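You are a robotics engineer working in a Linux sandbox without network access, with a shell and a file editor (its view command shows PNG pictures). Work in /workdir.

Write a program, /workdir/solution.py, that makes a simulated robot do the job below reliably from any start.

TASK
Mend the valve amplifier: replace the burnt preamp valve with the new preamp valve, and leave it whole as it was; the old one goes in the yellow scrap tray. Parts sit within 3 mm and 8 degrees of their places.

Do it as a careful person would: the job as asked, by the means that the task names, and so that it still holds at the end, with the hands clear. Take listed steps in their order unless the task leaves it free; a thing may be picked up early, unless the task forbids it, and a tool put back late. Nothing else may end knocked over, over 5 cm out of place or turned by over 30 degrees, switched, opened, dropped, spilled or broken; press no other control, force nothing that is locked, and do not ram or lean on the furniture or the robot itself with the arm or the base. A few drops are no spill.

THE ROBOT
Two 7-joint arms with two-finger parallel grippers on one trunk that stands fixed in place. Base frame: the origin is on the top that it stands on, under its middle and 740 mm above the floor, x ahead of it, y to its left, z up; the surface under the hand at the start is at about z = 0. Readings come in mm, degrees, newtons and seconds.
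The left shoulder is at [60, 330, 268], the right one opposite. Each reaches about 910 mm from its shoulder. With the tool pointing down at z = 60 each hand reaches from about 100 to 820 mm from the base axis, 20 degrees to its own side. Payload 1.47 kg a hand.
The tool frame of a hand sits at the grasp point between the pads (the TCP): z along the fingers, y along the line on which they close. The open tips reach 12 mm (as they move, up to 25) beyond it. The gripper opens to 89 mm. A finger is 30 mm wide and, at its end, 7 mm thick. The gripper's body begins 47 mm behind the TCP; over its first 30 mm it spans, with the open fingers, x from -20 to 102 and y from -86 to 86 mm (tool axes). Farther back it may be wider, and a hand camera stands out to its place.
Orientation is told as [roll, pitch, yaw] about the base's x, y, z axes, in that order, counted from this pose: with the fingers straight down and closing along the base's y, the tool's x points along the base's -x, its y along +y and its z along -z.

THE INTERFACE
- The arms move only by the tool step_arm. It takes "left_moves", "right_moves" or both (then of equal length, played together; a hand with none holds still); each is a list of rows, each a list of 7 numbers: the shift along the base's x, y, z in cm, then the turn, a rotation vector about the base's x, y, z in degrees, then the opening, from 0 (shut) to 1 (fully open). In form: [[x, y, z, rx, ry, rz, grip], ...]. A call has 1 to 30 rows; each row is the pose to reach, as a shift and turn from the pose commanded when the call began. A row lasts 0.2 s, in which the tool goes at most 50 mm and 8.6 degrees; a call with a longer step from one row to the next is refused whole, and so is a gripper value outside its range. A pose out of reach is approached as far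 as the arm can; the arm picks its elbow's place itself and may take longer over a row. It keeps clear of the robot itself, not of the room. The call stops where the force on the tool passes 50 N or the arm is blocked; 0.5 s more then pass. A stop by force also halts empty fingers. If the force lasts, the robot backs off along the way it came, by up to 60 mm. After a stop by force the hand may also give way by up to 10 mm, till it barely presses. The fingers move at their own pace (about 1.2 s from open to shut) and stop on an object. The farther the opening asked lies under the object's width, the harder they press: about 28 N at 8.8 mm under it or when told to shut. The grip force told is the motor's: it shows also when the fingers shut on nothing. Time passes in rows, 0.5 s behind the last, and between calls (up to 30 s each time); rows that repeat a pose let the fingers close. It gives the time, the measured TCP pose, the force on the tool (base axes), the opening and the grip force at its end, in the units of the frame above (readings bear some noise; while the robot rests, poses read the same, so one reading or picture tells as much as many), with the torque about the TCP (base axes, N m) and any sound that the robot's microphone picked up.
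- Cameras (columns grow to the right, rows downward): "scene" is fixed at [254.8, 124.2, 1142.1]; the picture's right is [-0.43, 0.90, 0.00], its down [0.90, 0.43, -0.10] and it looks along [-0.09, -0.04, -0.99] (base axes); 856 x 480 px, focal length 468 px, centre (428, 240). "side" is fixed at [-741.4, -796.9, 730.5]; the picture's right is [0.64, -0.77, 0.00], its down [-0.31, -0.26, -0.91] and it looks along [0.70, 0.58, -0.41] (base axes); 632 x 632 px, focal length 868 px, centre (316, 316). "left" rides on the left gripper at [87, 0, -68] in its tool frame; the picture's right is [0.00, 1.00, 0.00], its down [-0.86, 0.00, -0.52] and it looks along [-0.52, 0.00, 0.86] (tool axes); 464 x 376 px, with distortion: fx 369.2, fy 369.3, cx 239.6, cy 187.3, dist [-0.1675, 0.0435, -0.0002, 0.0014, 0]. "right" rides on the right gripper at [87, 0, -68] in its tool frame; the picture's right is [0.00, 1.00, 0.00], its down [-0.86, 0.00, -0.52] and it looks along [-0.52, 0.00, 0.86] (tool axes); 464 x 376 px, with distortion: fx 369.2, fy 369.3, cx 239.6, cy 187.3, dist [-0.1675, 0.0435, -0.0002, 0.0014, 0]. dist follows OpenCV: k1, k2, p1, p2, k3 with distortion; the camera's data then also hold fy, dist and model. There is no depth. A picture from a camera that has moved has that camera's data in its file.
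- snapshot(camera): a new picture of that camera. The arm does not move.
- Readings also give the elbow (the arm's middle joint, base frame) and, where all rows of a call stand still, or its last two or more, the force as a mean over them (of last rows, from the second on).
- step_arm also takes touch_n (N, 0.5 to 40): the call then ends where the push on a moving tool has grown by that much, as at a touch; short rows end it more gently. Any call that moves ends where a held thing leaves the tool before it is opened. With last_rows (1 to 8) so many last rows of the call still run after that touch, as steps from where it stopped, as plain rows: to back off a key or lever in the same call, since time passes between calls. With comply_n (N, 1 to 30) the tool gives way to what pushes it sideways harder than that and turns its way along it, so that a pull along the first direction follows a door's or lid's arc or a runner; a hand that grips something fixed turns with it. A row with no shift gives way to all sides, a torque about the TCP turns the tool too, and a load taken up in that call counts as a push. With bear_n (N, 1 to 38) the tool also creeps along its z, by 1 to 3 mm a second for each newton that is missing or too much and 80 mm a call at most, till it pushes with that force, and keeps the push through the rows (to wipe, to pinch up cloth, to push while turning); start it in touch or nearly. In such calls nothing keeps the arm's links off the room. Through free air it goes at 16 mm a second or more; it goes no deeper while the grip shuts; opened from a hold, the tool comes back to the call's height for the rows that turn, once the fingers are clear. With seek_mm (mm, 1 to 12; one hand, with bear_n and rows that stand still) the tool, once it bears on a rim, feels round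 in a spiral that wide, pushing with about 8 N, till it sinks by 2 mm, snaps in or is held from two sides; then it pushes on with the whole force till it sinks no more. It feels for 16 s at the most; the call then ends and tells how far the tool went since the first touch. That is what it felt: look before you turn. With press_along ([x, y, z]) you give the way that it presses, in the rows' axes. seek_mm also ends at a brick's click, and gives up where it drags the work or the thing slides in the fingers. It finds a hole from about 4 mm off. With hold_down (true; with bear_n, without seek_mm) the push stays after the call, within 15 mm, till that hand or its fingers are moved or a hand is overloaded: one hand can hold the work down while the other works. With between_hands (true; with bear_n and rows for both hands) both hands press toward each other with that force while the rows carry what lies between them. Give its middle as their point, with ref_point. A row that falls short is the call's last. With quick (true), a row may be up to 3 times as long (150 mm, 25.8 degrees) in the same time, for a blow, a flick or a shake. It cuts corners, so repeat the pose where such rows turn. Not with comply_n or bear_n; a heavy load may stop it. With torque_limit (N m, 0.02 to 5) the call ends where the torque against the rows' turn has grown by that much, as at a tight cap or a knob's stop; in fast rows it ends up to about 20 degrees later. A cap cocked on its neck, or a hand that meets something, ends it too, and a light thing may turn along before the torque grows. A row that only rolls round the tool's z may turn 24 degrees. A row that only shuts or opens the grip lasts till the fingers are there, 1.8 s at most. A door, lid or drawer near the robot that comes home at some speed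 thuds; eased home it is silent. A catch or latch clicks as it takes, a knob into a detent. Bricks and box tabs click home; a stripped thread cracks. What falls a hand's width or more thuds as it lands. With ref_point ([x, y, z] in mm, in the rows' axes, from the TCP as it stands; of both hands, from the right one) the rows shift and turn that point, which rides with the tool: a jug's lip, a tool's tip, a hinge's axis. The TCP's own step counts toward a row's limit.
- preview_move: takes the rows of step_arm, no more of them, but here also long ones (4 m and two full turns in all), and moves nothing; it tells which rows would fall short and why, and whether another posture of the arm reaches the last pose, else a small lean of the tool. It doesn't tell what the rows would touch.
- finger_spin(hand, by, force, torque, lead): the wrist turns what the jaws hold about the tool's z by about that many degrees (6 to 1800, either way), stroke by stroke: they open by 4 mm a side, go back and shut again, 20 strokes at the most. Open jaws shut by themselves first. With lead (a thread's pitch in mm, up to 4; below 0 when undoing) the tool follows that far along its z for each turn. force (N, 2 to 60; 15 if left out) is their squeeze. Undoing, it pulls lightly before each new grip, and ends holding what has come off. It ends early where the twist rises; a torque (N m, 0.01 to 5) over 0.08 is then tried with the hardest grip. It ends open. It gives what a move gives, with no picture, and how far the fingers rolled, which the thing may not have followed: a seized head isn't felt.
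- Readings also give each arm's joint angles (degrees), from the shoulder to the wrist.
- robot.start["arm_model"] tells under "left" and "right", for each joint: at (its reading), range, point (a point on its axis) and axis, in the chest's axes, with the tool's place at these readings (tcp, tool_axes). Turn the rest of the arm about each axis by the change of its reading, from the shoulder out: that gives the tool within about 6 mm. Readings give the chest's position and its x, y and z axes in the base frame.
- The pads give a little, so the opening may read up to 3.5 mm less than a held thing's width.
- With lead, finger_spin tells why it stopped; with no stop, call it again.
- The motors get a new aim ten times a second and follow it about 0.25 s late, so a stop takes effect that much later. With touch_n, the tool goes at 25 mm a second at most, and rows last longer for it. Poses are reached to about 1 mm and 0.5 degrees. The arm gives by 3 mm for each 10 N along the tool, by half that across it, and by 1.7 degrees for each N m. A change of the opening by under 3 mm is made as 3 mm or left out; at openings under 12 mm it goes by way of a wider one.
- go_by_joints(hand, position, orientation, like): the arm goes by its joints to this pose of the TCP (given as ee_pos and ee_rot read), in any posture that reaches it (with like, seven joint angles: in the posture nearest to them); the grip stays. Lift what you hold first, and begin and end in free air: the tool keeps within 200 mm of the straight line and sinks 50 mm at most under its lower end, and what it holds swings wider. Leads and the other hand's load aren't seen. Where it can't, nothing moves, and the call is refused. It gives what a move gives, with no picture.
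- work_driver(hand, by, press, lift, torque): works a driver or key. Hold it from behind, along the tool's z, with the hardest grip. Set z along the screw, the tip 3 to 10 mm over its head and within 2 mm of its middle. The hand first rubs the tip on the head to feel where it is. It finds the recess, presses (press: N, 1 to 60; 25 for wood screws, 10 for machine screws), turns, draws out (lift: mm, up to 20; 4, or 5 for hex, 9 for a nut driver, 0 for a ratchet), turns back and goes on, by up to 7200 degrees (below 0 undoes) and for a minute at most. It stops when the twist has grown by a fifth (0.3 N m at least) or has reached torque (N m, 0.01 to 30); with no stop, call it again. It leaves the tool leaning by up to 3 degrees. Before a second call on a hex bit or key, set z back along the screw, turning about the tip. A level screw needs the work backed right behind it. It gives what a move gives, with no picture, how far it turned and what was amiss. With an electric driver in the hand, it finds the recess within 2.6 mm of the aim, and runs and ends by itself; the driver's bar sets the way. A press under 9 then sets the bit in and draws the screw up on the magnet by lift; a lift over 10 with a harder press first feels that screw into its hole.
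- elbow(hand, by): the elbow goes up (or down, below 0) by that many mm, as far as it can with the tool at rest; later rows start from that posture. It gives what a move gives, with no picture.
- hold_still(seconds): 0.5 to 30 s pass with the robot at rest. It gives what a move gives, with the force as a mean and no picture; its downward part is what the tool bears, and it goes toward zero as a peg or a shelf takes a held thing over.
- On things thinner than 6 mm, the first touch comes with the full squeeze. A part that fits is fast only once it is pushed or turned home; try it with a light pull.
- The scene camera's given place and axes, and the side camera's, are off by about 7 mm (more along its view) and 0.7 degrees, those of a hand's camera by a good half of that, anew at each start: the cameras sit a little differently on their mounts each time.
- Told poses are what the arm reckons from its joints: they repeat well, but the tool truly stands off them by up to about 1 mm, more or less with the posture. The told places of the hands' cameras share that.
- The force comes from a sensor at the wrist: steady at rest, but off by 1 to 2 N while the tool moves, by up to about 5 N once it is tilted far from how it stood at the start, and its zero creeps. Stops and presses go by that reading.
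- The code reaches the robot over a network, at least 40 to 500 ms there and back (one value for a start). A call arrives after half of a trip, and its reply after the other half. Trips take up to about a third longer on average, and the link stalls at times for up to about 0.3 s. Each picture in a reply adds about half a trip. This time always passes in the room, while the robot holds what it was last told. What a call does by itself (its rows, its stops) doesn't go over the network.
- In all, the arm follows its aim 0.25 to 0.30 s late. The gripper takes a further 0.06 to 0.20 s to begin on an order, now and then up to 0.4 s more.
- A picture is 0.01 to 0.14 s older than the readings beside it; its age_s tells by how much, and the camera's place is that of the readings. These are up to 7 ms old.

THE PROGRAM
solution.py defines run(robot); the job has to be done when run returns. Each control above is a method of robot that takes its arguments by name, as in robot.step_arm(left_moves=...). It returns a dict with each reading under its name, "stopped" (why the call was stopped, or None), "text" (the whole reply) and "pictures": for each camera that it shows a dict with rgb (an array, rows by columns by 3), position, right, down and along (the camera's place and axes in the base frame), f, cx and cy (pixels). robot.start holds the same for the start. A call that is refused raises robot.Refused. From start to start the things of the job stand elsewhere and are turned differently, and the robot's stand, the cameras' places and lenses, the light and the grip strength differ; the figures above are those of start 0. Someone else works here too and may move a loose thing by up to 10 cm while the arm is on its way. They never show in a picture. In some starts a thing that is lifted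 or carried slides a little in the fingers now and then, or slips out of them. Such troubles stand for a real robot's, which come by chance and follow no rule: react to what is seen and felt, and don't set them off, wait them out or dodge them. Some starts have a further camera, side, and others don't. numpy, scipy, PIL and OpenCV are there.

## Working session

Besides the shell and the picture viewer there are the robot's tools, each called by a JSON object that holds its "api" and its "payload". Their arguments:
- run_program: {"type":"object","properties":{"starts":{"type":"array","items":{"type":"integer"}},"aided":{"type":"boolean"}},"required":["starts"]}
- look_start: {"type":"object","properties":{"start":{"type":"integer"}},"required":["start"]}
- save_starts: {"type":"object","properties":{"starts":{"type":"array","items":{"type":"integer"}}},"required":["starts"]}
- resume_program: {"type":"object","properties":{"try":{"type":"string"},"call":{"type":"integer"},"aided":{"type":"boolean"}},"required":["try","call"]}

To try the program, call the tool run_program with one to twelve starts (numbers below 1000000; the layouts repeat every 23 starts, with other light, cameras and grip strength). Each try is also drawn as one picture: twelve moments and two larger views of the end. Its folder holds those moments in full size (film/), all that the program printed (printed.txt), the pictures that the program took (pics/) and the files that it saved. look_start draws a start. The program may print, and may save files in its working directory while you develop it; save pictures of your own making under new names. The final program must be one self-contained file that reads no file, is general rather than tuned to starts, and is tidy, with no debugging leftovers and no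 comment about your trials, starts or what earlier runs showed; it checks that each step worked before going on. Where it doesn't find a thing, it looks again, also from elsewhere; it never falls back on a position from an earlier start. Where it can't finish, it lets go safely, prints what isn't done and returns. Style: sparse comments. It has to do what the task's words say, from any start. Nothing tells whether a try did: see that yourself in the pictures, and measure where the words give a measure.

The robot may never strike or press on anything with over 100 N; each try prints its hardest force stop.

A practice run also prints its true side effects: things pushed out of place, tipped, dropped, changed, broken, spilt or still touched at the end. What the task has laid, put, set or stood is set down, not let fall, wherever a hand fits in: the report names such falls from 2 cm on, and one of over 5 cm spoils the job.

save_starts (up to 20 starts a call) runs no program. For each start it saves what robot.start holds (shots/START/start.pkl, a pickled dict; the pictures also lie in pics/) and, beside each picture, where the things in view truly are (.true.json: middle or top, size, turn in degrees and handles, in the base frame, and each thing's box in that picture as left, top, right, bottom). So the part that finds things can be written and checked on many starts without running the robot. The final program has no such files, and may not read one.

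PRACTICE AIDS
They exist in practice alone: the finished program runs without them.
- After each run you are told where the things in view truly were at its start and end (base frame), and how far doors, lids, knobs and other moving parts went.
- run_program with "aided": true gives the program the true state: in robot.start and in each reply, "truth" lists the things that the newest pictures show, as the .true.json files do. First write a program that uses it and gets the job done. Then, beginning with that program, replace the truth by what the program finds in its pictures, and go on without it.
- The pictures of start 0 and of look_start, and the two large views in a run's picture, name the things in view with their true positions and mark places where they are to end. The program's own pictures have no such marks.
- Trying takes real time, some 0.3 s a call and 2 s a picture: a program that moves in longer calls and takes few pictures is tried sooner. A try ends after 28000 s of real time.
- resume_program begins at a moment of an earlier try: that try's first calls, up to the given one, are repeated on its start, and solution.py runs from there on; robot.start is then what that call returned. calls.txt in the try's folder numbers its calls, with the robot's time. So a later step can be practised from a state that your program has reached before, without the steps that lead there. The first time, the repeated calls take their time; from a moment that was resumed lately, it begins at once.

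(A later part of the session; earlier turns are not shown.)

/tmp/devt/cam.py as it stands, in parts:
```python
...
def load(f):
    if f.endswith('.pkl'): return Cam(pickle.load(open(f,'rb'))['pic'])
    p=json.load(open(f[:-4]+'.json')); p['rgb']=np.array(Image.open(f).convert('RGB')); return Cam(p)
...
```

{"api": "run_program", "payload": {"starts": [213,214,215,216,217,218,219,220,221,222,223,224], "aided": true}}

```text
start 213: the program ran to its end; ended at 295 s after 155 calls; force stops 0; side effects: none; picture: runs/032_start213/film.png
truly, at the start (base frame, mm): new preamp valve middle [83.0, -166.0, 39.0], turned -61.0 degrees; valve cage middle [135.0, 70.0, 115.0], turned -90.0 degrees; yellow scrap tray top [265.0, -282.0, 4.0], turned 90.0 degrees; amplifier leaflet middle [457.0, 176.0, 133.0], turned -93.0 degrees; valve amplifier middle [158.0, 70.0, 59.0], turned -90.0 degrees; blue mini plug middle [374.0, -172.0, 5.0], turned 90.0 degrees; blue mini plug middle [374.0, -138.0, 5.0], turned 90.0 degrees; blue mini plug middle [374.0, -208.0, 5.0], turned 90.0 degrees; blue mini plug middle [374.0, -102.0, 5.0], turned 90.0 degrees; blue mini plug middle [374.0, -242.0, 5.0], turned 90.0 degrees; blue mini plug middle [374.0, -278.0, 5.0], turned 90.0 degrees; blue harness lead middle [449.0, -189.0, 2.0]; blue harness lead middle [449.0, -119.0, 2.0]
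truly, at the end (base frame, mm): new preamp valve middle [135.0, 126.0, 89.0], turned -90.0 degrees; valve cage middle [135.0, 70.0, 115.0], turned -90.0 degrees; burnt preamp valve middle [267.0, -282.0, 31.0], turned -44.0 degrees; yellow scrap tray top [265.0, -282.0, 4.0], turned 90.0 degrees; valve amplifier middle [158.0, 70.0, 59.0], turned -90.0 degrees; spare valve board middle [110.0, -146.0, 11.0], turned -102.0 degrees; amplifier leaflet middle [457.0, 176.0, 133.0], turned -93.0 degrees; blue mini plug middle [374.0, -102.0, 5.0], turned 90.0 degrees; blue mini plug middle [374.0, -138.0, 5.0], turned 90.0 degrees
The amplifier is mended.

start 214: the program ran to its end; ended at 322 s after 180 calls; force stops 0; side effects: none; picture: runs/032_start214/film.png
truly, at the start (base frame, mm): new preamp valve middle [67.0, -219.0, 39.0], turned -20.0 degrees; power valve middle [135.0, 20.0, 100.0], turned -90.0 degrees; rectifier valve middle [135.0, -36.0, 96.0], turned -90.0 degrees; valve shield middle [135.0, 76.0, 89.0], turned -90.0 degrees; valve cage middle [135.0, 20.0, 115.0], turned -90.0 degrees; yellow scrap tray top [265.0, -332.0, 4.0], turned 90.0 degrees; amplifier leaflet middle [456.0, 154.0, 133.0], turned -69.0 degrees; blue mini plug middle [374.0, -328.0, 5.0], turned 90.0 degrees; blue mini plug middle [374.0, -292.0, 5.0], turned 90.0 degrees; yellow scrap tray middle [265.0, -332.0, 13.0], turned -90.0 degrees; blue mini plug middle [374.0, -258.0, 5.0], turned 90.0 degrees; blue mini plug middle [374.0, -222.0, 5.0], turned 90.0 degrees; blue harness lead middle [449.0, -309.0, 2.0]; blue mini plug middle [374.0, -188.0, 5.0], turned 90.0 degrees; blue harness lead middle [449.0, -239.0, 2.0]; valve amplifier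 middle [158.0, 20.0, 59.0], turned -90.0 degrees
truly, at the end (base frame, mm): new preamp valve middle [135.0, 76.0, 89.0], turned -90.0 degrees; power valve middle [135.0, 20.0, 100.0], turned -90.0 degrees; rectifier valve middle [135.0, -36.0, 96.0], turned -90.0 degrees; valve shield middle [135.0, 76.0, 89.0], turned -90.0 degrees; valve cage middle [135.0, 20.0, 115.0], turned -90.0 degrees; burnt preamp valve middle [268.0, -333.0, 31.0], turned -88.0 degrees; yellow scrap tray top [265.0, -332.0, 4.0], turned 90.0 degrees; valve amplifier middle [158.0, 20.0, 59.0], turned -90.0 degrees; spare valve board middle [102.0, -213.0, 11.0], turned -92.0 degrees; amplifier leaflet middle [456.0, 154.0, 133.0], turned -69.0 degrees; blue mini plug middle [374.0, -152.0, 5.0], turned 90.0 degrees; blue mini plug middle [374.0, -188.0, 5.0], turned 90.0 degrees
The amplifier is mended.

start 215: the program ran to its end; ended at 282 s after 158 calls; force stops 0; side effects: none; picture: runs/032_start215/film.png
truly, at the start (base frame, mm): new preamp valve middle [145.0, -181.0, 39.0], turned 73.0 degrees; valve cage middle [135.0, 20.0, 115.0], turned -90.0 degrees; yellow scrap tray top [265.0, -332.0, 4.0], turned 90.0 degrees; amplifier leaflet middle [449.0, 138.0, 133.0], turned -91.0 degrees; valve amplifier middle [158.0, 20.0, 59.0], turned -90.0 degrees; blue mini plug middle [374.0, -152.0, 5.0], turned 90.0 degrees; blue harness lead middle [449.0, -170.0, 2.0]; blue mini plug middle [374.0, -188.0, 5.0], turned 90.0 degrees; blue mini plug middle [374.0, -222.0, 5.0], turned 90.0 degrees; blue harness lead middle [449.0, -240.0, 2.0]; blue mini plug middle [374.0, -258.0, 5.0], turned 90.0 degrees
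truly, at the end (base frame, mm): new preamp valve middle [134.0, 77.0, 89.0], turned -91.0 degrees; valve cage middle [135.0, 20.0, 115.0], turned -90.0 degrees; burnt preamp valve middle [264.0, -331.0, 31.0], turned -92.0 degrees; yellow scrap tray top [265.0, -332.0, 4.0], turned 90.0 degrees; valve amplifier middle [158.0, 20.0, 59.0], turned -90.0 degrees; spare valve board middle [106.0, -206.0, 11.0], turned -91.0 degrees; amplifier leaflet middle [449.0, 138.0, 133.0], turned -91.0 degrees; blue mini plug middle [374.0, -152.0, 5.0], turned 90.0 degrees; blue mini plug middle [374.0, -188.0, 5.0], turned 90.0 degrees
The amplifier is mended.

start 216: the program ran to its end; ended at 259 s after 157 calls; force stops 0; side effects: none; picture: runs/032_start216/film.png
truly, at the start (base frame, mm): new preamp valve middle [69.0, -158.0, 39.0], turned 141.0 degrees; power valve middle [135.0, 20.0, 100.0], turned -90.0 degrees; rectifier valve middle [135.0, -36.0, 96.0], turned -90.0 degrees; valve shield middle [135.0, 76.0, 89.0], turned -90.0 degrees; valve cage middle [135.0, 20.0, 115.0], turned -90.0 degrees; yellow scrap tray top [265.0, -332.0, 4.0], turned 90.0 degrees; amplifier leaflet middle [462.0, 165.0, 133.0], turned -102.0 degrees; blue mini plug middle [374.0, -222.0, 5.0], turned 90.0 degrees; blue mini plug middle [374.0, -258.0, 5.0], turned 90.0 degrees; blue mini plug middle [374.0, -188.0, 5.0], turned 90.0 degrees; blue mini plug middle [374.0, -292.0, 5.0], turned 90.0 degrees; yellow scrap tray middle [265.0, -332.0, 13.0], turned -90.0 degrees; blue mini plug middle [374.0, -152.0, 5.0], turned 90.0 degrees; blue mini plug middle [374.0, -328.0, 5.0], turned 90.0 degrees
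truly, at the end (base frame, mm): new preamp valve middle [135.0, 76.0, 89.0], turned -90.0 degrees; power valve middle [135.0, 20.0, 100.0], turned -90.0 degrees; rectifier valve middle [135.0, -36.0, 96.0], turned -90.0 degrees; valve shield middle [135.0, 76.0, 89.0], turned -75.0 degrees; valve cage middle [135.0, 20.0, 115.0], turned -90.0 degrees; burnt preamp valve middle [264.0, -330.0, 31.0], turned -89.0 degrees; yellow scrap tray top [265.0, -332.0, 4.0], turned 90.0 degrees; valve amplifier middle [158.0, 20.0, 59.0], turned -90.0 degrees; spare valve board middle [96.0, -199.0, 11.0], turned -93.0 degrees; amplifier leaflet middle [462.0, 165.0, 133.0], turned -102.0 degrees; blue mini plug middle [374.0, -152.0, 5.0], turned 90.0 degrees; blue mini plug middle [374.0, -188.0, 5.0], turned 90.0 degrees
The amplifier is mended.

start 217: the program ran to its end; ended at 297 s after 161 calls; force stops 0; side effects: none; picture: runs/032_start217/film.png
truly, at the start (base frame, mm): new preamp valve middle [43.0, -174.0, 27.0], turned 100.0 degrees; valve cage middle [135.0, 70.0, 115.0], turned -90.0 degrees; yellow scrap tray top [265.0, -282.0, 4.0], turned 90.0 degrees; blue mini plug middle [374.0, -172.0, 5.0], turned 90.0 degrees; blue mini plug middle [374.0, -208.0, 5.0], turned 90.0 degrees; blue mini plug middle [374.0, -138.0, 5.0], turned 90.0 degrees; blue mini plug middle [374.0, -242.0, 5.0], turned 90.0 degrees; amplifier leaflet middle [445.0, 136.0, 133.0], turned -90.0 degrees; blue mini plug middle [374.0, -102.0, 5.0], turned 90.0 degrees; blue mini plug middle [374.0, -278.0, 5.0], turned 90.0 degrees; blue harness lead middle [449.0, -189.0, 2.0]; blue harness lead middle [449.0, -119.0, 2.0]; yellow scrap tray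 middle [265.0, -282.0, 13.0], turned -90.0 degrees; blue harness lead middle [449.0, -259.0, 2.0]
truly, at the end (base frame, mm): new preamp valve middle [135.0, 126.0, 89.0], turned -90.0 degrees; valve cage middle [135.0, 70.0, 115.0], turned -90.0 degrees; burnt preamp valve middle [267.0, -281.0, 31.0], turned -92.0 degrees; yellow scrap tray top [265.0, -282.0, 4.0], turned 90.0 degrees; valve amplifier middle [158.0, 70.0, 59.0], turned -90.0 degrees; amplifier leaflet middle [445.0, 136.0, 133.0], turned -90.0 degrees; spare valve board middle [98.0, -213.0, 11.0], turned -103.0 degrees; blue mini plug middle [374.0, -102.0, 5.0], turned 90.0 degrees; blue mini plug middle [374.0, -138.0, 5.0], turned 90.0 degrees
The amplifier is mended.

start 218: the program ran to its end; ended at 303 s after 183 calls; force stops 0; side effects: none; picture: runs/032_start218/film.png
truly, at the start (base frame, mm): new preamp valve middle [159.0, -254.0, 39.0], turned 90.0 degrees; power valve middle [135.0, 20.0, 100.0], turned -90.0 degrees; rectifier valve middle [135.0, -36.0, 96.0], turned -90.0 degrees; valve shield middle [135.0, 76.0, 89.0], turned -90.0 degrees; valve cage middle [135.0, 20.0, 115.0], turned -90.0 degrees; yellow scrap tray top [265.0, -332.0, 4.0], turned 90.0 degrees; amplifier leaflet middle [451.0, 173.0, 133.0], turned -104.0 degrees; blue mini plug middle [374.0, -292.0, 5.0], turned 90.0 degrees; blue mini plug middle [374.0, -258.0, 5.0], turned 90.0 degrees; blue mini plug middle [374.0, -328.0, 5.0], turned 90.0 degrees; blue mini plug middle [374.0, -222.0, 5.0], turned 90.0 degrees; yellow scrap tray middle [265.0, -332.0, 13.0], turned -90.0 degrees; blue mini plug middle [374.0, -188.0, 5.0], turned 90.0 degrees; blue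 harness lead middle [449.0, -309.0, 2.0]; blue harness lead middle [449.0, -239.0, 2.0]; blue mini plug middle [374.0, -152.0, 5.0], turned 90.0 degrees
truly, at the end (base frame, mm): power valve middle [135.0, 20.0, 100.0], turned -90.0 degrees; rectifier valve middle [135.0, -36.0, 96.0], turned -90.0 degrees; valve shield middle [135.0, 76.0, 89.0], turned -77.0 degrees; valve cage middle [135.0, 20.0, 115.0], turned -90.0 degrees; burnt preamp valve middle [268.0, -333.0, 31.0], turned -88.0 degrees; yellow scrap tray top [265.0, -332.0, 4.0], turned 90.0 degrees; valve amplifier middle [158.0, 20.0, 59.0], turned -90.0 degrees; spare valve board middle [124.0, -209.0, 11.0], turned -83.0 degrees; amplifier leaflet middle [451.0, 173.0, 133.0], turned -104.0 degrees; blue mini plug middle [374.0, -152.0, 5.0], turned 90.0 degrees; blue mini plug middle [374.0, -188.0, 5.0], turned 90.0 degrees
The amplifier is mended.

start 219: the program ran to its end; ended at 296 s after 184 calls; force stops 0; side effects: none; picture: runs/032_start219/film.png
truly, at the start (base frame, mm): new preamp valve middle [143.0, -159.0, 27.0], turned 72.0 degrees; valve cage middle [135.0, 20.0, 115.0], turned -90.0 degrees; yellow scrap tray top [265.0, -332.0, 4.0], turned 90.0 degrees; amplifier leaflet middle [447.0, 134.0, 133.0], turned -90.0 degrees; blue mini plug middle [374.0, -222.0, 5.0], turned 90.0 degrees; blue mini plug middle [374.0, -188.0, 5.0], turned 90.0 degrees; blue mini plug middle [374.0, -258.0, 5.0], turned 90.0 degrees; blue mini plug middle [374.0, -152.0, 5.0], turned 90.0 degrees; blue mini plug middle [374.0, -292.0, 5.0], turned 90.0 degrees; blue mini plug middle [374.0, -328.0, 5.0], turned 90.0 degrees; blue harness lead middle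 [449.0, -239.0, 2.0]; blue harness lead middle [449.0, -169.0, 2.0]; yellow scrap tray middle [265.0, -332.0, 13.0], turned -90.0 degrees; blue harness lead middle [449.0, -309.0, 2.0]
truly, at the end (base frame, mm): new preamp valve middle [135.0, 76.0, 89.0], turned -90.0 degrees; valve cage middle [135.0, 20.0, 115.0], turned -90.0 degrees; burnt preamp valve middle [266.0, -334.0, 31.0], turned -88.0 degrees; yellow scrap tray top [265.0, -332.0, 4.0], turned 90.0 degrees; valve amplifier middle [158.0, 20.0, 59.0], turned -90.0 degrees; spare valve board middle [88.0, -187.0, 11.0], turned -88.0 degrees; amplifier leaflet middle [447.0, 134.0, 133.0], turned -90.0 degrees; blue mini plug middle [374.0, -152.0, 5.0], turned 90.0 degrees; blue mini plug middle [374.0, -188.0, 5.0], turned 90.0 degrees
The amplifier is mended.

start 220: the program ran to its end; ended at 273 s after 171 calls; force stops 0; side effects: none; picture: runs/032_start220/film.png
truly, at the start (base frame, mm): new preamp valve middle [120.0, -114.0, 39.0], turned -14.0 degrees; power valve middle [135.0, 70.0, 100.0], turned -90.0 degrees; rectifier valve middle [135.0, 14.0, 96.0], turned -90.0 degrees; valve shield middle [135.0, 126.0, 89.0], turned -90.0 degrees; valve cage middle [135.0, 70.0, 115.0], turned -90.0 degrees; yellow scrap tray top [265.0, -282.0, 4.0], turned 90.0 degrees; amplifier leaflet middle [458.0, 159.0, 133.0], turned -72.0 degrees; blue mini plug middle [374.0, -102.0, 5.0], turned 90.0 degrees; blue mini plug middle [374.0, -138.0, 5.0], turned 90.0 degrees; blue mini plug middle [374.0, -172.0, 5.0], turned 90.0 degrees; blue harness lead middle [449.0, -120.0, 2.0]; blue mini plug middle [374.0, -208.0, 5.0], turned 90.0 degrees; blue harness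 lead middle [449.0, -190.0, 2.0]; blue mini plug middle [374.0, -242.0, 5.0], turned 90.0 degrees; blue mini plug middle [374.0, -278.0, 5.0], turned 90.0 degrees; blue harness lead middle [449.0, -260.0, 2.0]
truly, at the end (base frame, mm): new preamp valve middle [135.0, 126.0, 89.0], turned -90.0 degrees; power valve middle [135.0, 70.0, 100.0], turned -90.0 degrees; rectifier valve middle [135.0, 14.0, 96.0], turned -90.0 degrees; valve shield middle [135.0, 126.0, 89.0], turned -80.0 degrees; valve cage middle [135.0, 70.0, 115.0], turned -90.0 degrees; burnt preamp valve middle [263.0, -282.0, 31.0], turned -73.0 degrees; yellow scrap tray top [265.0, -282.0, 4.0], turned 90.0 degrees; valve amplifier middle [158.0, 70.0, 59.0], turned -90.0 degrees; spare valve board middle [94.0, -155.0, 11.0], turned -86.0 degrees; amplifier leaflet middle [458.0, 159.0, 133.0], turned -72.0 degrees; blue mini plug middle [374.0, -102.0, 5.0], turned 90.0 degrees; blue mini plug middle [374.0, -138.0, 5.0], turned 90.0 degrees
The amplifier is mended.

start 221: the program ran to its end; ended at 307 s after 209 calls; force stops 0; side effects: none; picture: runs/032_start221/film.png
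truly, at the start (base frame, mm): new preamp valve middle [117.0, -235.0, 39.0], turned 1.0 degrees; power valve middle [135.0, 20.0, 100.0], turned -90.0 degrees; rectifier valve middle [135.0, -36.0, 96.0], turned -90.0 degrees; valve shield middle [135.0, 76.0, 89.0], turned -90.0 degrees; valve cage middle [135.0, 20.0, 115.0], turned -90.0 degrees; yellow scrap tray top [265.0, -332.0, 4.0], turned 90.0 degrees; amplifier leaflet middle [447.0, 83.0, 133.0], turned -87.0 degrees; valve amplifier middle [158.0, 20.0, 59.0], turned -90.0 degrees; blue mini plug middle [374.0, -152.0, 5.0], turned 90.0 degrees; yellow scrap tray middle [265.0, -332.0, 13.0], turned -90.0 degrees; blue mini plug middle [374.0, -258.0, 5.0], turned 90.0 degrees; blue mini plug middle [374.0, -292.0, 5.0], turned 90.0 degrees; blue mini plug middle [374.0, -222.0, 5.0], turned 90.0 degrees; blue mini plug middle [374.0, -188.0, 5.0], turned 90.0 degrees; blue mini plug middle [374.0, -328.0, 5.0], turned 90.0 degrees
truly, at the end (base frame, mm): new preamp valve middle [136.0, 76.0, 89.0], turned -90.0 degrees; power valve middle [135.0, 20.0, 100.0], turned -90.0 degrees; rectifier valve middle [135.0, -36.0, 96.0], turned -90.0 degrees; valve shield middle [264.0, 231.0, 29.0], turned 0.0 degrees; valve cage middle [291.0, 488.0, 55.0], turned -90.0 degrees; burnt preamp valve middle [266.0, -333.0, 31.0], turned -89.0 degrees; yellow scrap tray top [265.0, -332.0, 4.0], turned 90.0 degrees; valve amplifier middle [158.0, 20.0, 59.0], turned -90.0 degrees; amplifier leaflet middle [447.0, 83.0, 133.0], turned -87.0 degrees; spare valve board middle [113.0, -206.0, 11.0], turned -97.0 degrees
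Trouble: the new valve does not sit right.
Trouble: the new valve does not sit right.
Trouble: the new valve does not sit right.
Trouble: the new valve does not sit right.
Not done: fit the new valve, put the shield back, put the cage back.

start 222: the program ran to its end; ended at 250 s after 167 calls; force stops 0; side effects: none; picture: runs/032_start222/film.png
truly, at the start (base frame, mm): new preamp valve middle [104.0, -179.0, 39.0], turned -86.0 degrees; valve cage middle [135.0, 20.0, 115.0], turned -90.0 degrees; yellow scrap tray top [265.0, -332.0, 4.0], turned 90.0 degrees; amplifier leaflet middle [466.0, 103.0, 133.0], turned -92.0 degrees; blue mini plug middle [374.0, -152.0, 5.0], turned 90.0 degrees; blue harness lead middle [449.0, -169.0, 2.0]; blue mini plug middle [374.0, -188.0, 5.0], turned 90.0 degrees; yellow scrap tray middle [265.0, -332.0, 13.0], turned -90.0 degrees; blue mini plug middle [374.0, -258.0, 5.0], turned 90.0 degrees; blue mini plug middle [374.0, -292.0, 5.0], turned 90.0 degrees; valve amplifier middle [158.0, 20.0, 59.0], turned -90.0 degrees; blue mini plug middle [374.0, -222.0, 5.0], turned 90.0 degrees; blue mini plug middle [374.0, -328.0, 5.0], turned 90.0 degrees; blue harness lead middle [449.0, -239.0, 2.0]
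truly, at the end (base frame, mm): new preamp valve middle [135.0, 76.0, 89.0], turned -90.0 degrees; valve cage middle [135.0, 20.0, 115.0], turned -90.0 degrees; burnt preamp valve middle [269.0, -333.0, 31.0], turned -105.0 degrees; yellow scrap tray top [265.0, -332.0, 4.0], turned 90.0 degrees; valve amplifier middle [158.0, 20.0, 59.0], turned -90.0 degrees; spare valve board middle [109.0, -214.0, 11.0], turned -80.0 degrees; amplifier leaflet middle [466.0, 103.0, 133.0], turned -92.0 degrees; blue mini plug middle [374.0, -152.0, 5.0], turned 90.0 degrees; blue mini plug middle [374.0, -188.0, 5.0], turned 90.0 degrees
The amplifier is mended.

start 223: the program ran to its end; ended at 296 s after 181 calls; force stops 0; side effects: none; picture: runs/032_start223/film.png
truly, at the start (base frame, mm): new preamp valve middle [156.0, -268.0, 27.0], turned -16.0 degrees; valve cage middle [135.0, 20.0, 115.0], turned -90.0 degrees; yellow scrap tray top [265.0, -332.0, 4.0], turned 90.0 degrees; blue mini plug middle [374.0, -328.0, 5.0], turned 90.0 degrees; blue mini plug middle [374.0, -292.0, 5.0], turned 90.0 degrees; blue mini plug middle [374.0, -258.0, 5.0], turned 90.0 degrees; yellow scrap tray middle [265.0, -332.0, 13.0], turned -90.0 degrees; blue mini plug middle [374.0, -222.0, 5.0], turned 90.0 degrees; amplifier leaflet middle [456.0, 192.0, 133.0], turned -95.0 degrees; blue harness lead middle [449.0, -309.0, 2.0]; blue mini plug middle [374.0, -188.0, 5.0], turned 90.0 degrees; blue harness lead middle [449.0, -239.0, 2.0]; blue mini plug middle [374.0, -152.0, 5.0], turned 90.0 degrees; blue harness lead middle [449.0, -169.0, 2.0]; valve amplifier middle [158.0, 20.0, 59.0], turned -90.0 degrees; spare valve board middle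 [100.0, -210.0, 11.0], turned -90.0 degrees
truly, at the end (base frame, mm): new preamp valve middle [135.0, 76.0, 89.0], turned -88.0 degrees; valve cage middle [135.0, 20.0, 115.0], turned -90.0 degrees; burnt preamp valve middle [266.0, -333.0, 31.0], turned -88.0 degrees; yellow scrap tray top [265.0, -332.0, 4.0], turned 90.0 degrees; valve amplifier middle [158.0, 20.0, 59.0], turned -90.0 degrees; spare valve board middle [100.0, -210.0, 11.0], turned -90.0 degrees; amplifier leaflet middle [456.0, 192.0, 133.0], turned -95.0 degrees; blue mini plug middle [374.0, -152.0, 5.0], turned 90.0 degrees; blue mini plug middle [374.0, -188.0, 5.0], turned 90.0 degrees
The amplifier is mended.

start 224: the program ran to its end; ended at 360 s after 183 calls; force stops 0; side effects: none; picture: runs/032_start224/film.png
truly, at the start (base frame, mm): new preamp valve middle [131.0, -238.0, 39.0], turned 111.0 degrees; power valve middle [135.0, 20.0, 100.0], turned -90.0 degrees; rectifier valve middle [135.0, -36.0, 96.0], turned -90.0 degrees; valve cage middle [135.0, 20.0, 115.0], turned -90.0 degrees; yellow scrap tray top [265.0, -332.0, 4.0], turned 90.0 degrees; amplifier leaflet middle [445.0, 134.0, 133.0], turned -94.0 degrees; valve amplifier middle [158.0, 20.0, 59.0], turned -90.0 degrees; blue mini plug middle [374.0, -222.0, 5.0], turned 90.0 degrees; blue mini plug middle [374.0, -258.0, 5.0], turned 90.0 degrees; blue mini plug middle [374.0, -188.0, 5.0], turned 90.0 degrees; blue mini plug middle [374.0, -152.0, 5.0], turned 90.0 degrees; blue mini plug middle [374.0, -292.0, 5.0], turned 90.0 degrees; yellow scrap tray middle [265.0, -332.0, 13.0], turned -90.0 degrees; blue mini plug middle [374.0, -328.0, 5.0], turned 90.0 degrees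; blue harness lead middle [449.0, -170.0, 2.0]; blue harness lead middle [449.0, -240.0, 2.0]
truly, at the end (base frame, mm): new preamp valve middle [135.0, 76.0, 89.0], turned -91.0 degrees; power valve middle [135.0, 20.0, 100.0], turned -90.0 degrees; rectifier valve middle [135.0, -36.0, 96.0], turned -90.0 degrees; valve cage middle [135.0, 20.0, 115.0], turned -90.0 degrees; burnt preamp valve middle [266.0, -334.0, 31.0], turned -92.0 degrees; yellow scrap tray top [265.0, -332.0, 4.0], turned 90.0 degrees; valve amplifier middle [158.0, 20.0, 59.0], turned -90.0 degrees; spare valve board middle [116.0, -203.0, 11.0], turned -80.0 degrees; amplifier leaflet middle [445.0, 134.0, 133.0], turned -94.0 degrees; blue mini plug middle [374.0, -152.0, 5.0], turned 90.0 degrees; blue mini plug middle [374.0, -188.0, 5.0], turned 90.0 degrees
The amplifier is mended.
```

```bash
cd /workdir/dev; grep -n -B4 "TROUBLE" /workdir/runs/032_start221/log.txt | cut -c1-200 | head -40; grep -H "TROUBLE\|leant" /workdir/runs/032_*/log.txt | cut -c1-150; grep -H "^off" /workdir/runs/03[12]_*/log.txt | awk 'NR%1==0' | sed 's/.*runs\///' | cut -c1-110 | grep "89.0\]" | head -60; cat t_yaw.py
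```

```text
145-141 snap new_valve_home
146-stripe [0.88] 12 | T [135.0, 76.0, 89.0] -78.0 0
147-refit new valve 1 [-0.   -0.    2.54 -0.    0.   -0.19] 1.0 | T [135.0, 76.0, 89.0] -78.0 0
148-off [-0.   -0.    2.54] 11.81 1.0 | T [135.0, 76.0, 89.0] -78.0 0
149:TROUBLE the new valve does not sit right | T [135.0, 76.0, 89.0] -78.0 0
--
177-163 snap new_valve_home
178-stripe [0.82] 2 | T [136.0, 76.0, 89.0] -89.0 2
179-refit new valve 1 [-0.   -0.    3.25 -0.   -0.   -0.61] 1.0 | T [136.0, 76.0, 89.0] -89.0 2
180-off [ 0.   -0.    3.25] 1.39 1.0 | T [136.0, 76.0, 89.0] -89.0 2
181:TROUBLE the new valve does not sit right | T [136.0, 76.0, 89.0] -89.0 2
--
209-185 snap new_valve_home
210-stripe [0.82] 0 | T [136.0, 76.0, 89.0] -90.0 2
211-refit new valve 1 [-0.   -0.    3.25 -0.   -0.   -0.32] 1.0 | T [136.0, 76.0, 89.0] -90.0 2
212-off [ 0.   -0.    3.25] -0.32 1.0 | T [136.0, 76.0, 89.0] -90.0 2
213:TROUBLE the new valve does not sit right | T [136.0, 76.0, 89.0] -90.0 2
--
241-207 snap new_valve_home
242-stripe [0.84] 0 | T [136.0, 76.0, 89.0] -90.0 3
243-refit new valve 1 [-0.    0.    3.61  0.   -0.    0.38] 1.0 | T [136.0, 76.0, 89.0] -90.0 3
244-off [0.   0.   3.61] 0.38 1.0 | T [136.0, 76.0, 89.0] -90.0 3
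245:TROUBLE the new valve does not sit right | T [136.0, 76.0, 89.0] -90.0 3
/workdir/runs/032_start221/log.txt:TROUBLE the new valve does not sit right | T [135.0, 76.0, 89.0] -78.0 0
/workdir/runs/032_start221/log.txt:TROUBLE the new valve does not sit right | T [136.0, 76.0, 89.0] -89.0 2
/workdir/runs/032_start221/log.txt:TROUBLE the new valve does not sit right | T [136.0, 76.0, 89.0] -90.0 2
/workdir/runs/032_start221/log.txt:TROUBLE the new valve does not sit right | T [136.0, 76.0, 89.0] -90.0 3
031_start200/log.txt:off [-0.    0.   -0.66] 0.28 0.73 | T [135.0, 76.0, 89.0] -91.0 1
031_start200/log.txt:off [-0.12 -0.23  0.96] -0.0 1.0 | T [135.0, 76.0, 89.0] -81.0 0
031_start201/log.txt:off [-0.    0.   -0.31] 0.4 0.75 | T [135.0, 76.0, 89.0] -90.0 0
031_start201/log.txt:off [ 0.01 -0.01  0.41] -0.0 1.0 | T [135.0, 76.0, 89.0] -75.0 0
031_start202/log.txt:off [0.   0.   1.79] 2.27 1.0 | T [135.0, 76.0, 89.0] -89.0 0
031_start202/log.txt:off [-0.19  0.26  0.48] -0.0 1.0 | T [135.0, 76.0, 89.0] -75.0 0
031_start203/log.txt:off [-0.   -0.    1.73] -2.35 1.0 | T [135.0, 76.0, 89.0] -91.0 0
031_start203/log.txt:off [-0.22 -0.29  0.37] -0.0 1.0 | T [135.0, 76.0, 89.0] -90.0 0
031_start204/log.txt:off [-0.   -0.    0.26] 2.34 0.75 | T [135.0, 126.0, 89.0] -89.0 0
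031_start204/log.txt:off [-0.17  0.15  0.26] 0.0 1.0 | T [135.0, 126.0, 89.0] -90.0 0
031_start205/log.txt:off [-0.   -0.   -0.03] 1.37 0.74 | T [135.0, 76.0, 89.0] -89.0 0
031_start205/log.txt:off [-0.09 -0.04  0.39] 0.0 1.0 | T [135.0, 76.0, 89.0] -90.0 0
031_start206/log.txt:off [-0.    0.   -0.08] 0.01 0.74 | T [135.0, 76.0, 89.0] -91.0 0
031_start206/log.txt:off [-0.11  0.01  0.22] 0.0 1.0 | T [135.0, 76.0, 89.0] -100.0 0
031_start207/log.txt:off [-0.   -0.   -0.44] -0.74 0.74 | T [135.0, 76.0, 89.0] -91.0 0
031_start207/log.txt:off [ 0.1  -0.07  0.29] -0.0 1.0 | T [135.0, 76.0, 89.0] -71.0 0
031_start208/log.txt:off [-0.    0.   -0.11] -1.83 0.75 | T [135.0, 76.0, 89.0] -91.0 0
031_start208/log.txt:off [-0.16 -0.11  0.34] 0.0 1.0 | T [135.0, 76.0, 89.0] -90.0 0
031_start209/log.txt:off [-0.   -0.    1.56] -2.77 1.0 | T [135.0, 126.0, 89.0] -92.0 0
031_start209/log.txt:off [-0.05 -0.37  0.04] -0.0 0.95 | T [135.0, 126.0, 89.0] -84.0 0
031_start210/log.txt:off [-0.   -0.   -0.14] 0.76 0.66 | T [135.0, 126.0, 89.0] -89.0 0
031_start210/log.txt:off [ 0.07 -0.06 -0.07] -0.0 1.0 | T [135.0, 126.0, 89.0] -98.0 0
031_start212/log.txt:off [-0.   -0.   -0.42] -0.71 0.75 | T [135.0, 76.0, 89.0] -91.0 0
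031_start212/log.txt:off [-0.12  0.07  0.05] -0.0 1.0 | T [135.0, 76.0, 89.0] -78.0 0
032_start213/log.txt:off [-0.    0.    1.45] 0.67 0.92 | T [135.0, 126.0, 89.0] -90.0 0
032_start213/log.txt:off [-0.1  -0.06 -0.38] -0.0 0.98 | T [135.0, 126.0, 89.0] -92.0 0
032_start214/log.txt:off [-0.  -0.   0.7] 2.03 0.75 | T [135.0, 76.0, 89.0] -90.0 0
032_start214/log.txt:off [-0.2   0.25  0.27] -0.0 0.98 | T [135.0, 76.0, 89.0] -90.0 0
032_start215/log.txt:off [-0.   -0.    0.67] -0.76 0.75 | T [135.0, 76.0, 89.0] -91.0 0
032_start215/log.txt:off [-0.14 -0.39  0.75] -0.0 1.0 | T [135.0, 76.0, 89.0] -89.0 0
032_start216/log.txt:off [-0.    0.    1.67] 0.6 0.96 | T [135.0, 76.0, 89.0] -90.0 0
032_start216/log.txt:off [-0.17 -0.05  0.54] 0.0 0.93 | T [135.0, 76.0, 89.0] -75.0 0
032_start217/log.txt:off [-0.   -0.    1.89] -0.55 1.0 | T [135.0, 126.0, 89.0] -90.0 0
032_start217/log.txt:off [-0.13 -0.02  0.89] 0.0 1.0 | T [135.0, 126.0, 89.0] -90.0 0
032_start218/log.txt:off [-0.    0.    1.08] -1.69 1.0 | T [135.0, 76.0, 89.0] -90.0 0
032_start218/log.txt:off [ 0.19 -0.14 -0.45] -0.0 0.98 | T [135.0, 76.0, 89.0] -77.0 0
032_start219/log.txt:off [-0.   -0.    2.05] -0.77 0.9 | T [135.0, 76.0, 89.0] -90.0 0
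032_start219/log.txt:off [-0.01  0.04  0.34] 0.0 1.0 | T [135.0, 76.0, 89.0] -90.0 0
032_start220/log.txt:off [-0.    0.    1.97] 0.64 1.0 | T [135.0, 126.0, 89.0] -90.0 0
032_start220/log.txt:off [-0.2  -0.01  0.47] 0.0 1.0 | T [135.0, 126.0, 89.0] -80.0 0
032_start221/log.txt:off [-0.   -0.    2.54] 11.81 1.0 | T [135.0, 76.0, 89.0] -78.0 0
032_start221/log.txt:off [ 0.   -0.    3.25] 1.39 1.0 | T [136.0, 76.0, 89.0] -89.0 2
032_start221/log.txt:off [ 0.   -0.    3.25] -0.32 1.0 | T [136.0, 76.0, 89.0] -90.0 2
032_start221/log.txt:off [0.   0.   3.61] 0.38 1.0 | T [136.0, 76.0, 89.0] -90.0 3
032_start222/log.txt:off [-0.   -0.    1.32] 0.76 1.0 | T [135.0, 76.0, 89.0] -90.0 0
032_start222/log.txt:off [-0.14  0.03  0.05] -0.0 1.0 | T [135.0, 76.0, 89.0] -90.0 0
032_start223/log.txt:off [-0.    0.    2.21] 2.7 0.9 | T [135.0, 76.0, 89.0] -88.0 0
032_start223/log.txt:off [0.01 0.1  0.05] 0.0 1.0 | T [135.0, 76.0, 89.0] -75.0 0
032_start224/log.txt:off [-0.    0.    1.51] -1.24 1.0 | T [135.0, 76.0, 89.0] -91.0 0
032_start224/log.txt:off [-0.01 -0.22  0.26] -0.0 0.91 | T [135.0, 76.0, 89.0] -90.0 0
import pickle,sys
for d in sys.argv[1:]:
    P=pickle.load(open(f'/workdir/runs/{d}/pics.pkl','rb')); out=[]; last=None
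    for p in P:
        for t in p['truth'] or []:
            if t['name']=='valve shield' and (p['tag'].startswith('shield') or t['yaw']!=last): out.append(f"{p['n']}:{p['tag']}:{t['yaw']:.0f}(h{p['rot'][2]:.0f})"); last=t['yaw']
    print(d,' '.join(out))
```

```bash
cd /workdir/dev; python3 - <<'E'
import pickle
for d in ['032_start216','032_start218','032_start220','032_start214']:
    P=pickle.load(open(f'/workdir/runs/{d}/pics.pkl','rb'))
    print(d,[(p['n'],p['tag'][:12],round(p['rot'][2]),t['yaw'],t['centre'][:2]) for p in P for t in p['truth'] if t['name']=='valve shield' and p['tag'].startswith('shield')])
E
ls /workdir/runs/032_start221/*home*
```

```text
032_start216 [(37, 'shield_over', 0, -90.0, [135.0, 76.0]), (41, 'shield_grip', 0, -90.0, [135.0, 76.0]), (119, 'shield_over', 45, -30.0, [279.0, 247.0]), (123, 'shield_grip', 45, -30.0, [279.0, 247.0]), (128, 'shield_up', 1, -75.0, [135.0, 76.0]), (135, 'shield_home', 0, -75.0, [135.0, 76.0])]
032_start218 [(37, 'shield_over', 0, -90.0, [135.0, 76.0]), (41, 'shield_grip', 0, -90.0, [135.0, 77.0]), (146, 'shield_over', 45, -30.0, [260.0, 249.0]), (150, 'shield_grip', 45, -30.0, [261.0, 249.0]), (154, 'shield_up', 0, -76.0, [136.0, 76.0]), (161, 'shield_home', 0, -77.0, [135.0, 76.0])]
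032_start220 [(37, 'shield_over', 0, -90.0, [135.0, 126.0]), (41, 'shield_grip', 0, -90.0, [135.0, 126.0]), (120, 'shield_over', 150, 70.0, [384.0, 441.0]), (124, 'shield_grip', 150, 70.0, [384.0, 441.0]), (129, 'shield_up', 0, -80.0, [134.0, 126.0]), (136, 'shield_home', 0, -80.0, [135.0, 126.0])]
032_start214 [(37, 'shield_over', 0, -90.0, [135.0, 76.0]), (41, 'shield_grip', 0, -90.0, [135.0, 76.0]), (143, 'shield_over', -15, -105.0, [286.0, 153.0]), (147, 'shield_grip', -15, -105.0, [286.0, 152.0]), (151, 'shield_up', 0, -90.0, [135.0, 77.0]), (159, 'shield_home', 0, -90.0, [135.0, 76.0])]
/workdir/runs/032_start221/v139_new_valve_home.png
/workdir/runs/032_start221/v141_new_valve_home.png
/workdir/runs/032_start221/v161_new_valve_home.png
/workdir/runs/032_start221/v163_new_valve_home.png
/workdir/runs/032_start221/v183_new_valve_home.png
/workdir/runs/032_start221/v185_new_valve_home.png
/workdir/runs/032_start221/v205_new_valve_home.png
/workdir/runs/032_start221/v207_new_valve_home.png
```

```bash
cd /workdir/dev; for d in 032_start216 032_start218 032_start220 031_start207 031_start201 031_start212; do python3 t_yaw.py $d; grep -A14 "snap shield_grip" /workdir/runs/$d/log.txt | head -12 | grep "step" | cut -c1-125; done; sed -n 118,148p /workdir/runs/032_start221/log.txt | cut -c1-330
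```

```text
032_start216 5:survey:-90(h-180) 37:shield_over:-90(h0) 41:shield_grip:-90(h0) 52:burnt_valve_over:-30(h1) 119:shield_over:-30(h45) 123:shield_grip:-30(h45) 128:shield_up:-75(h1) 135:shield_home:-75(h0)
42 step l t 67.2 [134.1, 76.4, 179.2] [0.1, 0.2, 0.5] F [0.1, -0.3, -0.3] M [0.03, 0.02, 0.0] w 25.9 J [104, -45, -28, 158, -
44 step l t 70.8 [278.9, 246.0, 79.0] [-0.1, 0.2, 60.5] F [0.1, -0.2, 0.0] M [0.03, 0.02, 0.0] w 25.9 J [62, -47, -52, 171, -
45 step l t 73.7 [278.8, 245.9, 52.5] [0.0, 0.1, 60.4] F [0.2, 0.3, 0.5] M [0.01, 0.08, -0.01] w 25.9 J [64, -39, -57, 172, -
46 step l t 74.9 [278.8, 245.9, 52.5] [0.0, 0.2, 60.4] F [0.6, 0.0, -0.3] M [0.01, 0.09, 0.0] w 39.6 J [64, -39, -57, 172, -5
47 step l t 76.6 [278.3, 246.0, 94.8] [0.0, 0.2, 60.4] F [0.0, -0.3, -0.2] M [0.04, 0.0, 0.01] w 39.6 J [61, -50, -49, 170, -
48 step l t 78.1 [278.4, 246.0, 94.8] [0.0, 0.2, 60.4] F [0.0, -0.3, -0.1] M [0.02, 0.01, 0.01] w 34.8 J [61, -50, -49, 170, 
51 step l t 82.7 [134.1, 75.9, 152.4] [0.0, -0.2, 0.6] F [0.3, 0.0, -0.2] M [-0.01, 0.04, 0.01] w 34.8 J [78, -37, -4, 162, -
032_start218 5:survey:-90(h-180) 37:shield_over:-90(h0) 41:shield_grip:-90(h0) 52:burnt_valve_over:-30(h0) 146:shield_over:-30(h45) 150:shield_grip:-30(h45) 154:shield_up:-76(h0) 161:shield_home:-77(h-0)
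42 step l t 68.1 [135.2, 76.5, 179.0] [0.0, 0.1, 0.1] F [-0.3, 0.2, -0.2] M [-0.02, -0.04, 0.0] w 26.0 J [98, -43, -23, 158, 
44 step l t 72.4 [260.6, 248.9, 79.7] [0.2, 0.1, 60.1] F [-0.1, 0.4, -0.4] M [-0.05, 0.01, 0.0] w 26.0 J [54, -48, -44, 174, 
45 step l t 75.3 [261.4, 249.0, 53.3] [0.2, 0.1, 60.0] F [-0.3, 0.0, 0.2] M [-0.03, -0.06, 0.0] w 26.0 J [55, -40, -48, 176, 
46 step l t 76.4 [261.4, 249.1, 53.2] [0.2, 0.1, 60.0] F [-0.4, 0.1, 0.0] M [0.0, -0.04, 0.0] w 39.7 J [55, -40, -48, 176, -4
47 step l t 78.2 [260.8, 249.3, 95.6] [0.1, 0.1, 60.0] F [-0.2, 0.0, -0.1] M [0.01, -0.02, 0.0] w 39.7 J [54, -52, -41, 173, 
48 step l t 79.2 [260.8, 249.3, 95.6] [0.2, 0.1, 60.0] F [-0.2, 0.0, 0.1] M [0.0, -0.02, 0.0] w 34.9 J [54, -52, -41, 173, -3
51 step l t 84.2 [134.9, 76.4, 151.8] [0.0, 0.0, 0.0] F [-0.2, 0.3, -0.1] M [-0.04, -0.02, 0.0] w 34.9 J [72, -37, 1, 162, 0,
032_start220 5:survey:-90(h180) 37:shield_over:-90(h-0) 41:shield_grip:-90(h-0) 54:burnt_valve_over:70(h-0) 120:shield_over:70(h150) 124:shield_grip:70(h150) 129:shield_up:-80(h-0) 136:shield_home:-80(h-0)
42 step l t 65.6 [134.7, 125.7, 179.7] [0.0, 0.1, -0.1] F [-0.1, 0.0, -0.3] M [-0.01, -0.01, 0.0] w 26.0 J [88, -55, -16, 165
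44 step l t 71.3 [384.1, 441.6, 243.7] [0.1, 0.0, 149.7] F [-0.2, -0.2, -0.3] M [0.03, -0.02, 0.0] w 25.6 J [26, -33, -38, 13
45 step l t 73.2 [384.4, 441.9, 79.2] [0.1, 0.0, 149.6] F [-0.2, 0.4, 0.1] M [-0.06, -0.02, 0.0] w 25.6 J [32, -13, -53, 153,
46 step l t 76.1 [384.6, 440.9, 52.2] [0.1, 0.0, 149.6] F [0.0, -0.2, 0.3] M [-0.01, -0.03, 0.0] w 25.6 J [36, -5, -57, 154, 
47 step l t 77.3 [384.5, 441.0, 52.2] [0.1, 0.0, 149.6] F [-0.2, -0.1, 0.0] M [0.0, -0.02, 0.0] w 39.6 J [36, -5, -57, 154, -
48 step l t 78.9 [384.0, 441.4, 94.1] [0.1, 0.0, 149.6] F [-0.4, -0.4, -0.2] M [0.05, -0.07, -0.01] w 39.6 J [30, -16, -51, 1
49 step l t 80.2 [384.0, 441.4, 94.0] [0.1, 0.0, 149.6] F [-0.4, -0.3, -0.1] M [0.04, -0.06, -0.01] w 34.4 J [30, -16, -51, 1
52 step l t 86.8 [175.4, 177.3, 154.5] [0.0, 0.0, 24.3] F [-0.4, 0.1, 0.2] M [-0.02, -0.07, -0.01] w 34.4 J [64, -62, -12, 17
53 step l t 88.4 [135.7, 125.7, 151.0] [0.2, 0.1, -0.3] F [-0.2, 0.2, -0.1] M [-0.04, -0.02, -0.01] w 34.4 J [79, -51, -10, 1
031_start207 7:survey:-90(h-180) 37:shield_over:-90(h0) 41:shield_grip:-90(h0) 50:shield_far:-34(h-0) 53:shield_far:-34(h75) 56:shield_far:-34(h-165) 59:shield_near:-34(h-75) 62:shield_near:-34(h-165) 65:shield_near:-34(h105) 69:shield_over:-34(h-123) 74:shield_far:-34(h-45) 77:shield_far:-34(h-105) 80:shield_far:-34(h150) 83:shield_near:-34(h-120) 86:shield_near:-34(h150) 89:shield_near:-34(h60) 94:shield_over:-34(h-124) 207:shield_over:79(h150) 211:shield_grip:78(h150) 216:shield_up:-71(h0) 224:shield_home:-71(h0)
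42 step l t 75.1 [135.2, 76.1, 179.1] [-0.1, -0.2, 0.2] F [-0.1, -0.2, 0.0] M [0.03, -0.02, 0.01] w 25.9 J [103, -44, -27, 15
44 step l t 78.5 [286.1, 238.1, 96.8] [0.2, 0.0, 60.1] F [-0.3, -0.4, 0.1] M [0.04, -0.05, 0.01] w 0.0 J [65, -48, -50, 168, 
45 step l t 81.5 [286.0, 237.8, 197.1] [0.0, 0.0, 60.1] F [-0.1, -0.1, 0.1] M [0.02, -0.02, 0.01] w 0.0 J [66, -58, -36, 157,
46 step l t 83.3 [286.0, 237.9, 196.9] [0.1, 0.0, 60.1] F [-0.1, -0.1, 0.2] M [0.01, -0.02, 0.01] w 56.2 J [66, -58, -36, 157
49 step l t 88.1 [203.4, 235.3, 256.4] [0.1, 0.0, -0.1] F [0.0, -0.2, 0.3] M [0.03, 0.0, 0.0] w 56.2 J [56, -68, -13, 157, -1
52 step l t 92.1 [267.5, 157.3, 256.6] [0.3, -0.1, 75.0] F [-0.3, -0.4, 0.1] M [0.06, -0.04, 0.01] w 56.2 J [37, -41, 2, 147,
031_start201 7:survey:-90(h180) 37:shield_over:-90(h-0) 41:shield_grip:-90(h-0) 52:burnt_valve_over:-30(h-0) 146:shield_over:-30(h45) 150:shield_grip:-30(h45) 154:shield_up:-75(h0) 161:shield_home:-75(h0)
42 step l t 79.8 [135.1, 76.3, 179.1] [0.0, -0.2, -0.1] F [0.1, 0.0, -0.4] M [0.0, 0.01, 0.01] w 25.9 J [100, -43, -24, 158, 
44 step l t 83.9 [266.7, 250.0, 78.2] [0.0, -0.2, 59.6] F [0.0, 0.1, -0.1] M [-0.01, -0.02, 0.01] w 25.9 J [55, -47, -46, 174
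45 step l t 87.0 [268.4, 248.7, 52.3] [0.0, -0.2, 60.0] F [0.1, 0.1, 0.1] M [-0.02, -0.01, 0.01] w 25.9 J [57, -38, -50, 174,
46 step l t 88.5 [268.3, 248.7, 52.2] [0.0, -0.2, 60.0] F [0.1, 0.2, 0.0] M [-0.03, 0.0, 0.01] w 39.6 J [57, -38, -50, 174, -
47 step l t 90.5 [267.4, 248.9, 94.1] [0.0, -0.2, 60.0] F [0.1, 0.2, -0.1] M [-0.02, 0.01, 0.01] w 39.6 J [55, -50, -42, 173,
48 step l t 91.7 [267.6, 248.9, 94.3] [0.0, -0.2, 60.0] F [0.0, 0.2, 0.1] M [-0.03, -0.01, 0.0] w 34.8 J [55, -50, -42, 172, 
51 step l t 96.9 [134.6, 75.4, 151.9] [-0.1, -0.1, -0.1] F [0.1, 0.2, -0.1] M [-0.02, 0.0, 0.01] w 34.8 J [76, -37, -2, 162, 
031_start212 5:survey:-90(h-180) 37:shield_over:-90(h0) 41:shield_grip:-90(h0) 52:burnt_valve_over:-45(h0) 195:shield_over:-45(h30) 199:shield_grip:-46(h30) 204:shield_up:-75(h0) 211:shield_home:-78(h0)
42 step l t 78.4 [135.4, 77.0, 179.5] [0.2, -0.1, 0.2] F [0.1, -0.2, -0.1] M [0.03, 0.01, 0.01] w 25.9 J [103, -44, -27, 158,
44 step l t 82.4 [261.8, 240.5, 79.4] [-0.1, -0.1, 45.0] F [0.1, -0.1, 0.0] M [0.01, 0.0, 0.0] w 25.9 J [63, -51, -51, 173, -
45 step l t 85.5 [261.7, 239.9, 53.8] [-0.1, -0.1, 44.9] F [-0.4, -0.2, 1.3] M [0.04, 0.03, 0.0] w 25.9 J [65, -44, -57, 174,
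46 step l t 87.0 [261.9, 239.9, 53.7] [-0.1, -0.1, 45.0] F [0.2, -0.1, 0.1] M [0.01, 0.02, 0.0] w 39.6 J [65, -44, -57, 174, 
47 step l t 88.9 [261.2, 240.0, 95.8] [-0.1, -0.1, 45.0] F [0.0, -0.1, -0.1] M [0.02, -0.01, 0.0] w 39.6 J [63, -55, -48, 172
48 step l t 90.2 [261.3, 240.0, 95.7] [-0.1, -0.1, 44.9] F [0.1, -0.1, 0.0] M [0.02, 0.0, 0.0] w 34.8 J [63, -55, -48, 172, -
51 step l t 95.4 [133.8, 76.6, 151.6] [-0.1, 0.1, 0.2] F [0.2, 0.0, 0.0] M [0.0, 0.02, 0.0] w 34.8 J [69, -37, 4, 162, 3, 54,
121 step l t 190.9 [285.1, -201.6, 142.9] [-0.1, -0.2, 30.2] F [0.1, 0.0, -0.2] M [-0.01, 0.02, 0.01] w 38.8 J [58, 25, 10, 98, -5, 57, -79]  
123 step l t 194.2 [303.2, -189.4, 89.7] [0.2, 0.0, 107.3] F [0.2, 0.0, 0.1] M [0.01, 0.03, 0.0] w 38.8 J [67, 28, -3, 101, 2, 49, -9]  
grasp 13.85 39 [ 303.35 -189.99   48.  ] [  0.     0.   107.43]
124 snap new_valve_over
sight [0.98 1.88 0.  ] 2.46 | T [302.0, -189.0, 27.0] 17.0 0
125 step l t 195.5 [303.3, -189.6, 89.9] [0.2, 0.0, 107.3] F [0.1, 0.1, -0.1] M [-0.01, 0.01, 0.0] w 38.8 J [67, 28, -3, 101, 2, 49, -9]  
126 step l t 198.1 [303.4, -190.0, 48.2] [0.2, 0.0, 107.3] F [0.2, -0.1, 0.2] M [0.01, 0.03, 0.0] w 38.8 J [67, 33, -2, 102, 2, 44, -9] {'touch_n': 4} 
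127 step l t 199.6 [303.4, -190.0, 48.3] [0.2, 0.0, 107.3] F [0.0, 0.0, 0.3] M [-0.01, 0.02, 0.0] w 21.2 J [67, 33, -2, 102, 2, 44, -9]  
128 snap new_valve_grip
stripe [0.91] 0 | T [302.0, -189.0, 27.0] 17.0 0
refit new valve 1 [-1.32  0.    0.   -0.   -0.    0.83] 1.0 | T [302.0, -189.0, 27.0] 17.0 0
129 step l t 202.2 [303.0, -189.4, 74.0] [0.2, 0.0, 107.3] F [0.1, 0.0, -0.1] M [0.0, 0.02, -0.01] w 21.2 J [66, 30, -2, 102, 1, 47, -9]  
131 step l t 207.4 [133.3, 76.8, 151.7] [-0.1, 0.0, 1.3] F [0.0, 0.0, -0.2] M [-0.01, 0.0, 0.0] w 21.2 J [72, -37, 1, 162, 0, 54, -105]  
132 snap socket
refit socket 1 [-0.8  -0.03 -0.    0.    0.   -0.  ] 1.0 | T [135.0, 77.0, 130.0] -89.0 0
stripe [0.95] 2 | T [135.0, 77.0, 130.0] -89.0 0
refit new valve 1 [-0.    0.    0.01 -0.   -0.    0.25] 0.9 | T [135.0, 77.0, 130.0] -89.0 0
refit new valve 1 [-0.    0.    0.01 -0.   -0.    0.57] 0.9 | T [135.0, 77.0, 130.0] -89.0 0
refit new valve 1 [-0.    0.    0.01  0.   -0.    0.54] 0.9 | T [135.0, 77.0, 130.0] -89.0 0
133 step l t 209.6 [133.8, 75.3, 126.5] [0.1, 0.0, -0.2] F [0.1, -0.1, -0.1] M [0.0, 0.01, -0.01] w 20.8 J [73, -33, 0, 165, 0, 48, -106]  
134 step l t 211.3 [133.5, 74.8, 117.1] [0.1, 0.0, -0.2] F [1.3, 1.6, 3.4] M [0.13, -0.04, 0.0] w 20.8 J [73, -32, 0, 165, 0, 46, -106] {'touch_n': 4} ["stopped in row 6 (left hand): the force on the tool changed by as much as was asked; the commanded pose now lies on the row's line, as far along as th"]
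135 step l t 213.9 [134.0, 75.6, 109.3] [0.3, -0.1, -0.2] F [1.2, 7.9, 15.8] M [0.3, -0.01, 0.02] w 20.8 J [73, -30, 1, 166, 0, 44, -106] {'bear_n': 16} ['heard: snap']
136 step l t 215.0 [134.0, 75.8, 109.3] [0.2, -0.2, -0.2] F [2.7, 2.8, 5.4] M [0.15, -0.08, 0.02] w 20.8 J [73, -31, 1, 166, 0, 44, -106]  
137 step l t 216.7 [134.0, 75.9, 109.3] [0.1, -0.2, -0.2] F [0.1, -0.2, 0.0] M [0.04, 0.02, 0.0] w 35.6 J [73, -31, 1, 166, 0, 44, -106]  
138 step l t 218.3 [133.5, 75.2, 149.6] [0.1, -0.2, -0.2] F [0.1, -0.1, -0.1] M [0.01, 0.01, -0.01] w 35.6 J [73, -36, 1, 162, 0, 54, -106]  
139 snap new_valve_home
140 step l t 219.6 [133.5, 75.3, 149.4] [0.1, -0.2, 0.3] F [0.1, -0.3, 0.0] M [0.04, 0.01, 0.0] w 35.6 J [73, -36, 1, 162, 0, 54, -106]  
141 snap new_valve_home
stripe [0.88] 12 | T [135.0, 76.0, 89.0] -78.0 0
refit new valve 1 [-0.   -0.    2.54 -0.    0.   -0.19] 1.0 | T [135.0, 76.0, 89.0] -78.0 0
off [-0.   -0.    2.54] 11.81 1.0 | T [135.0, 76.0, 89.0] -78.0 0
```

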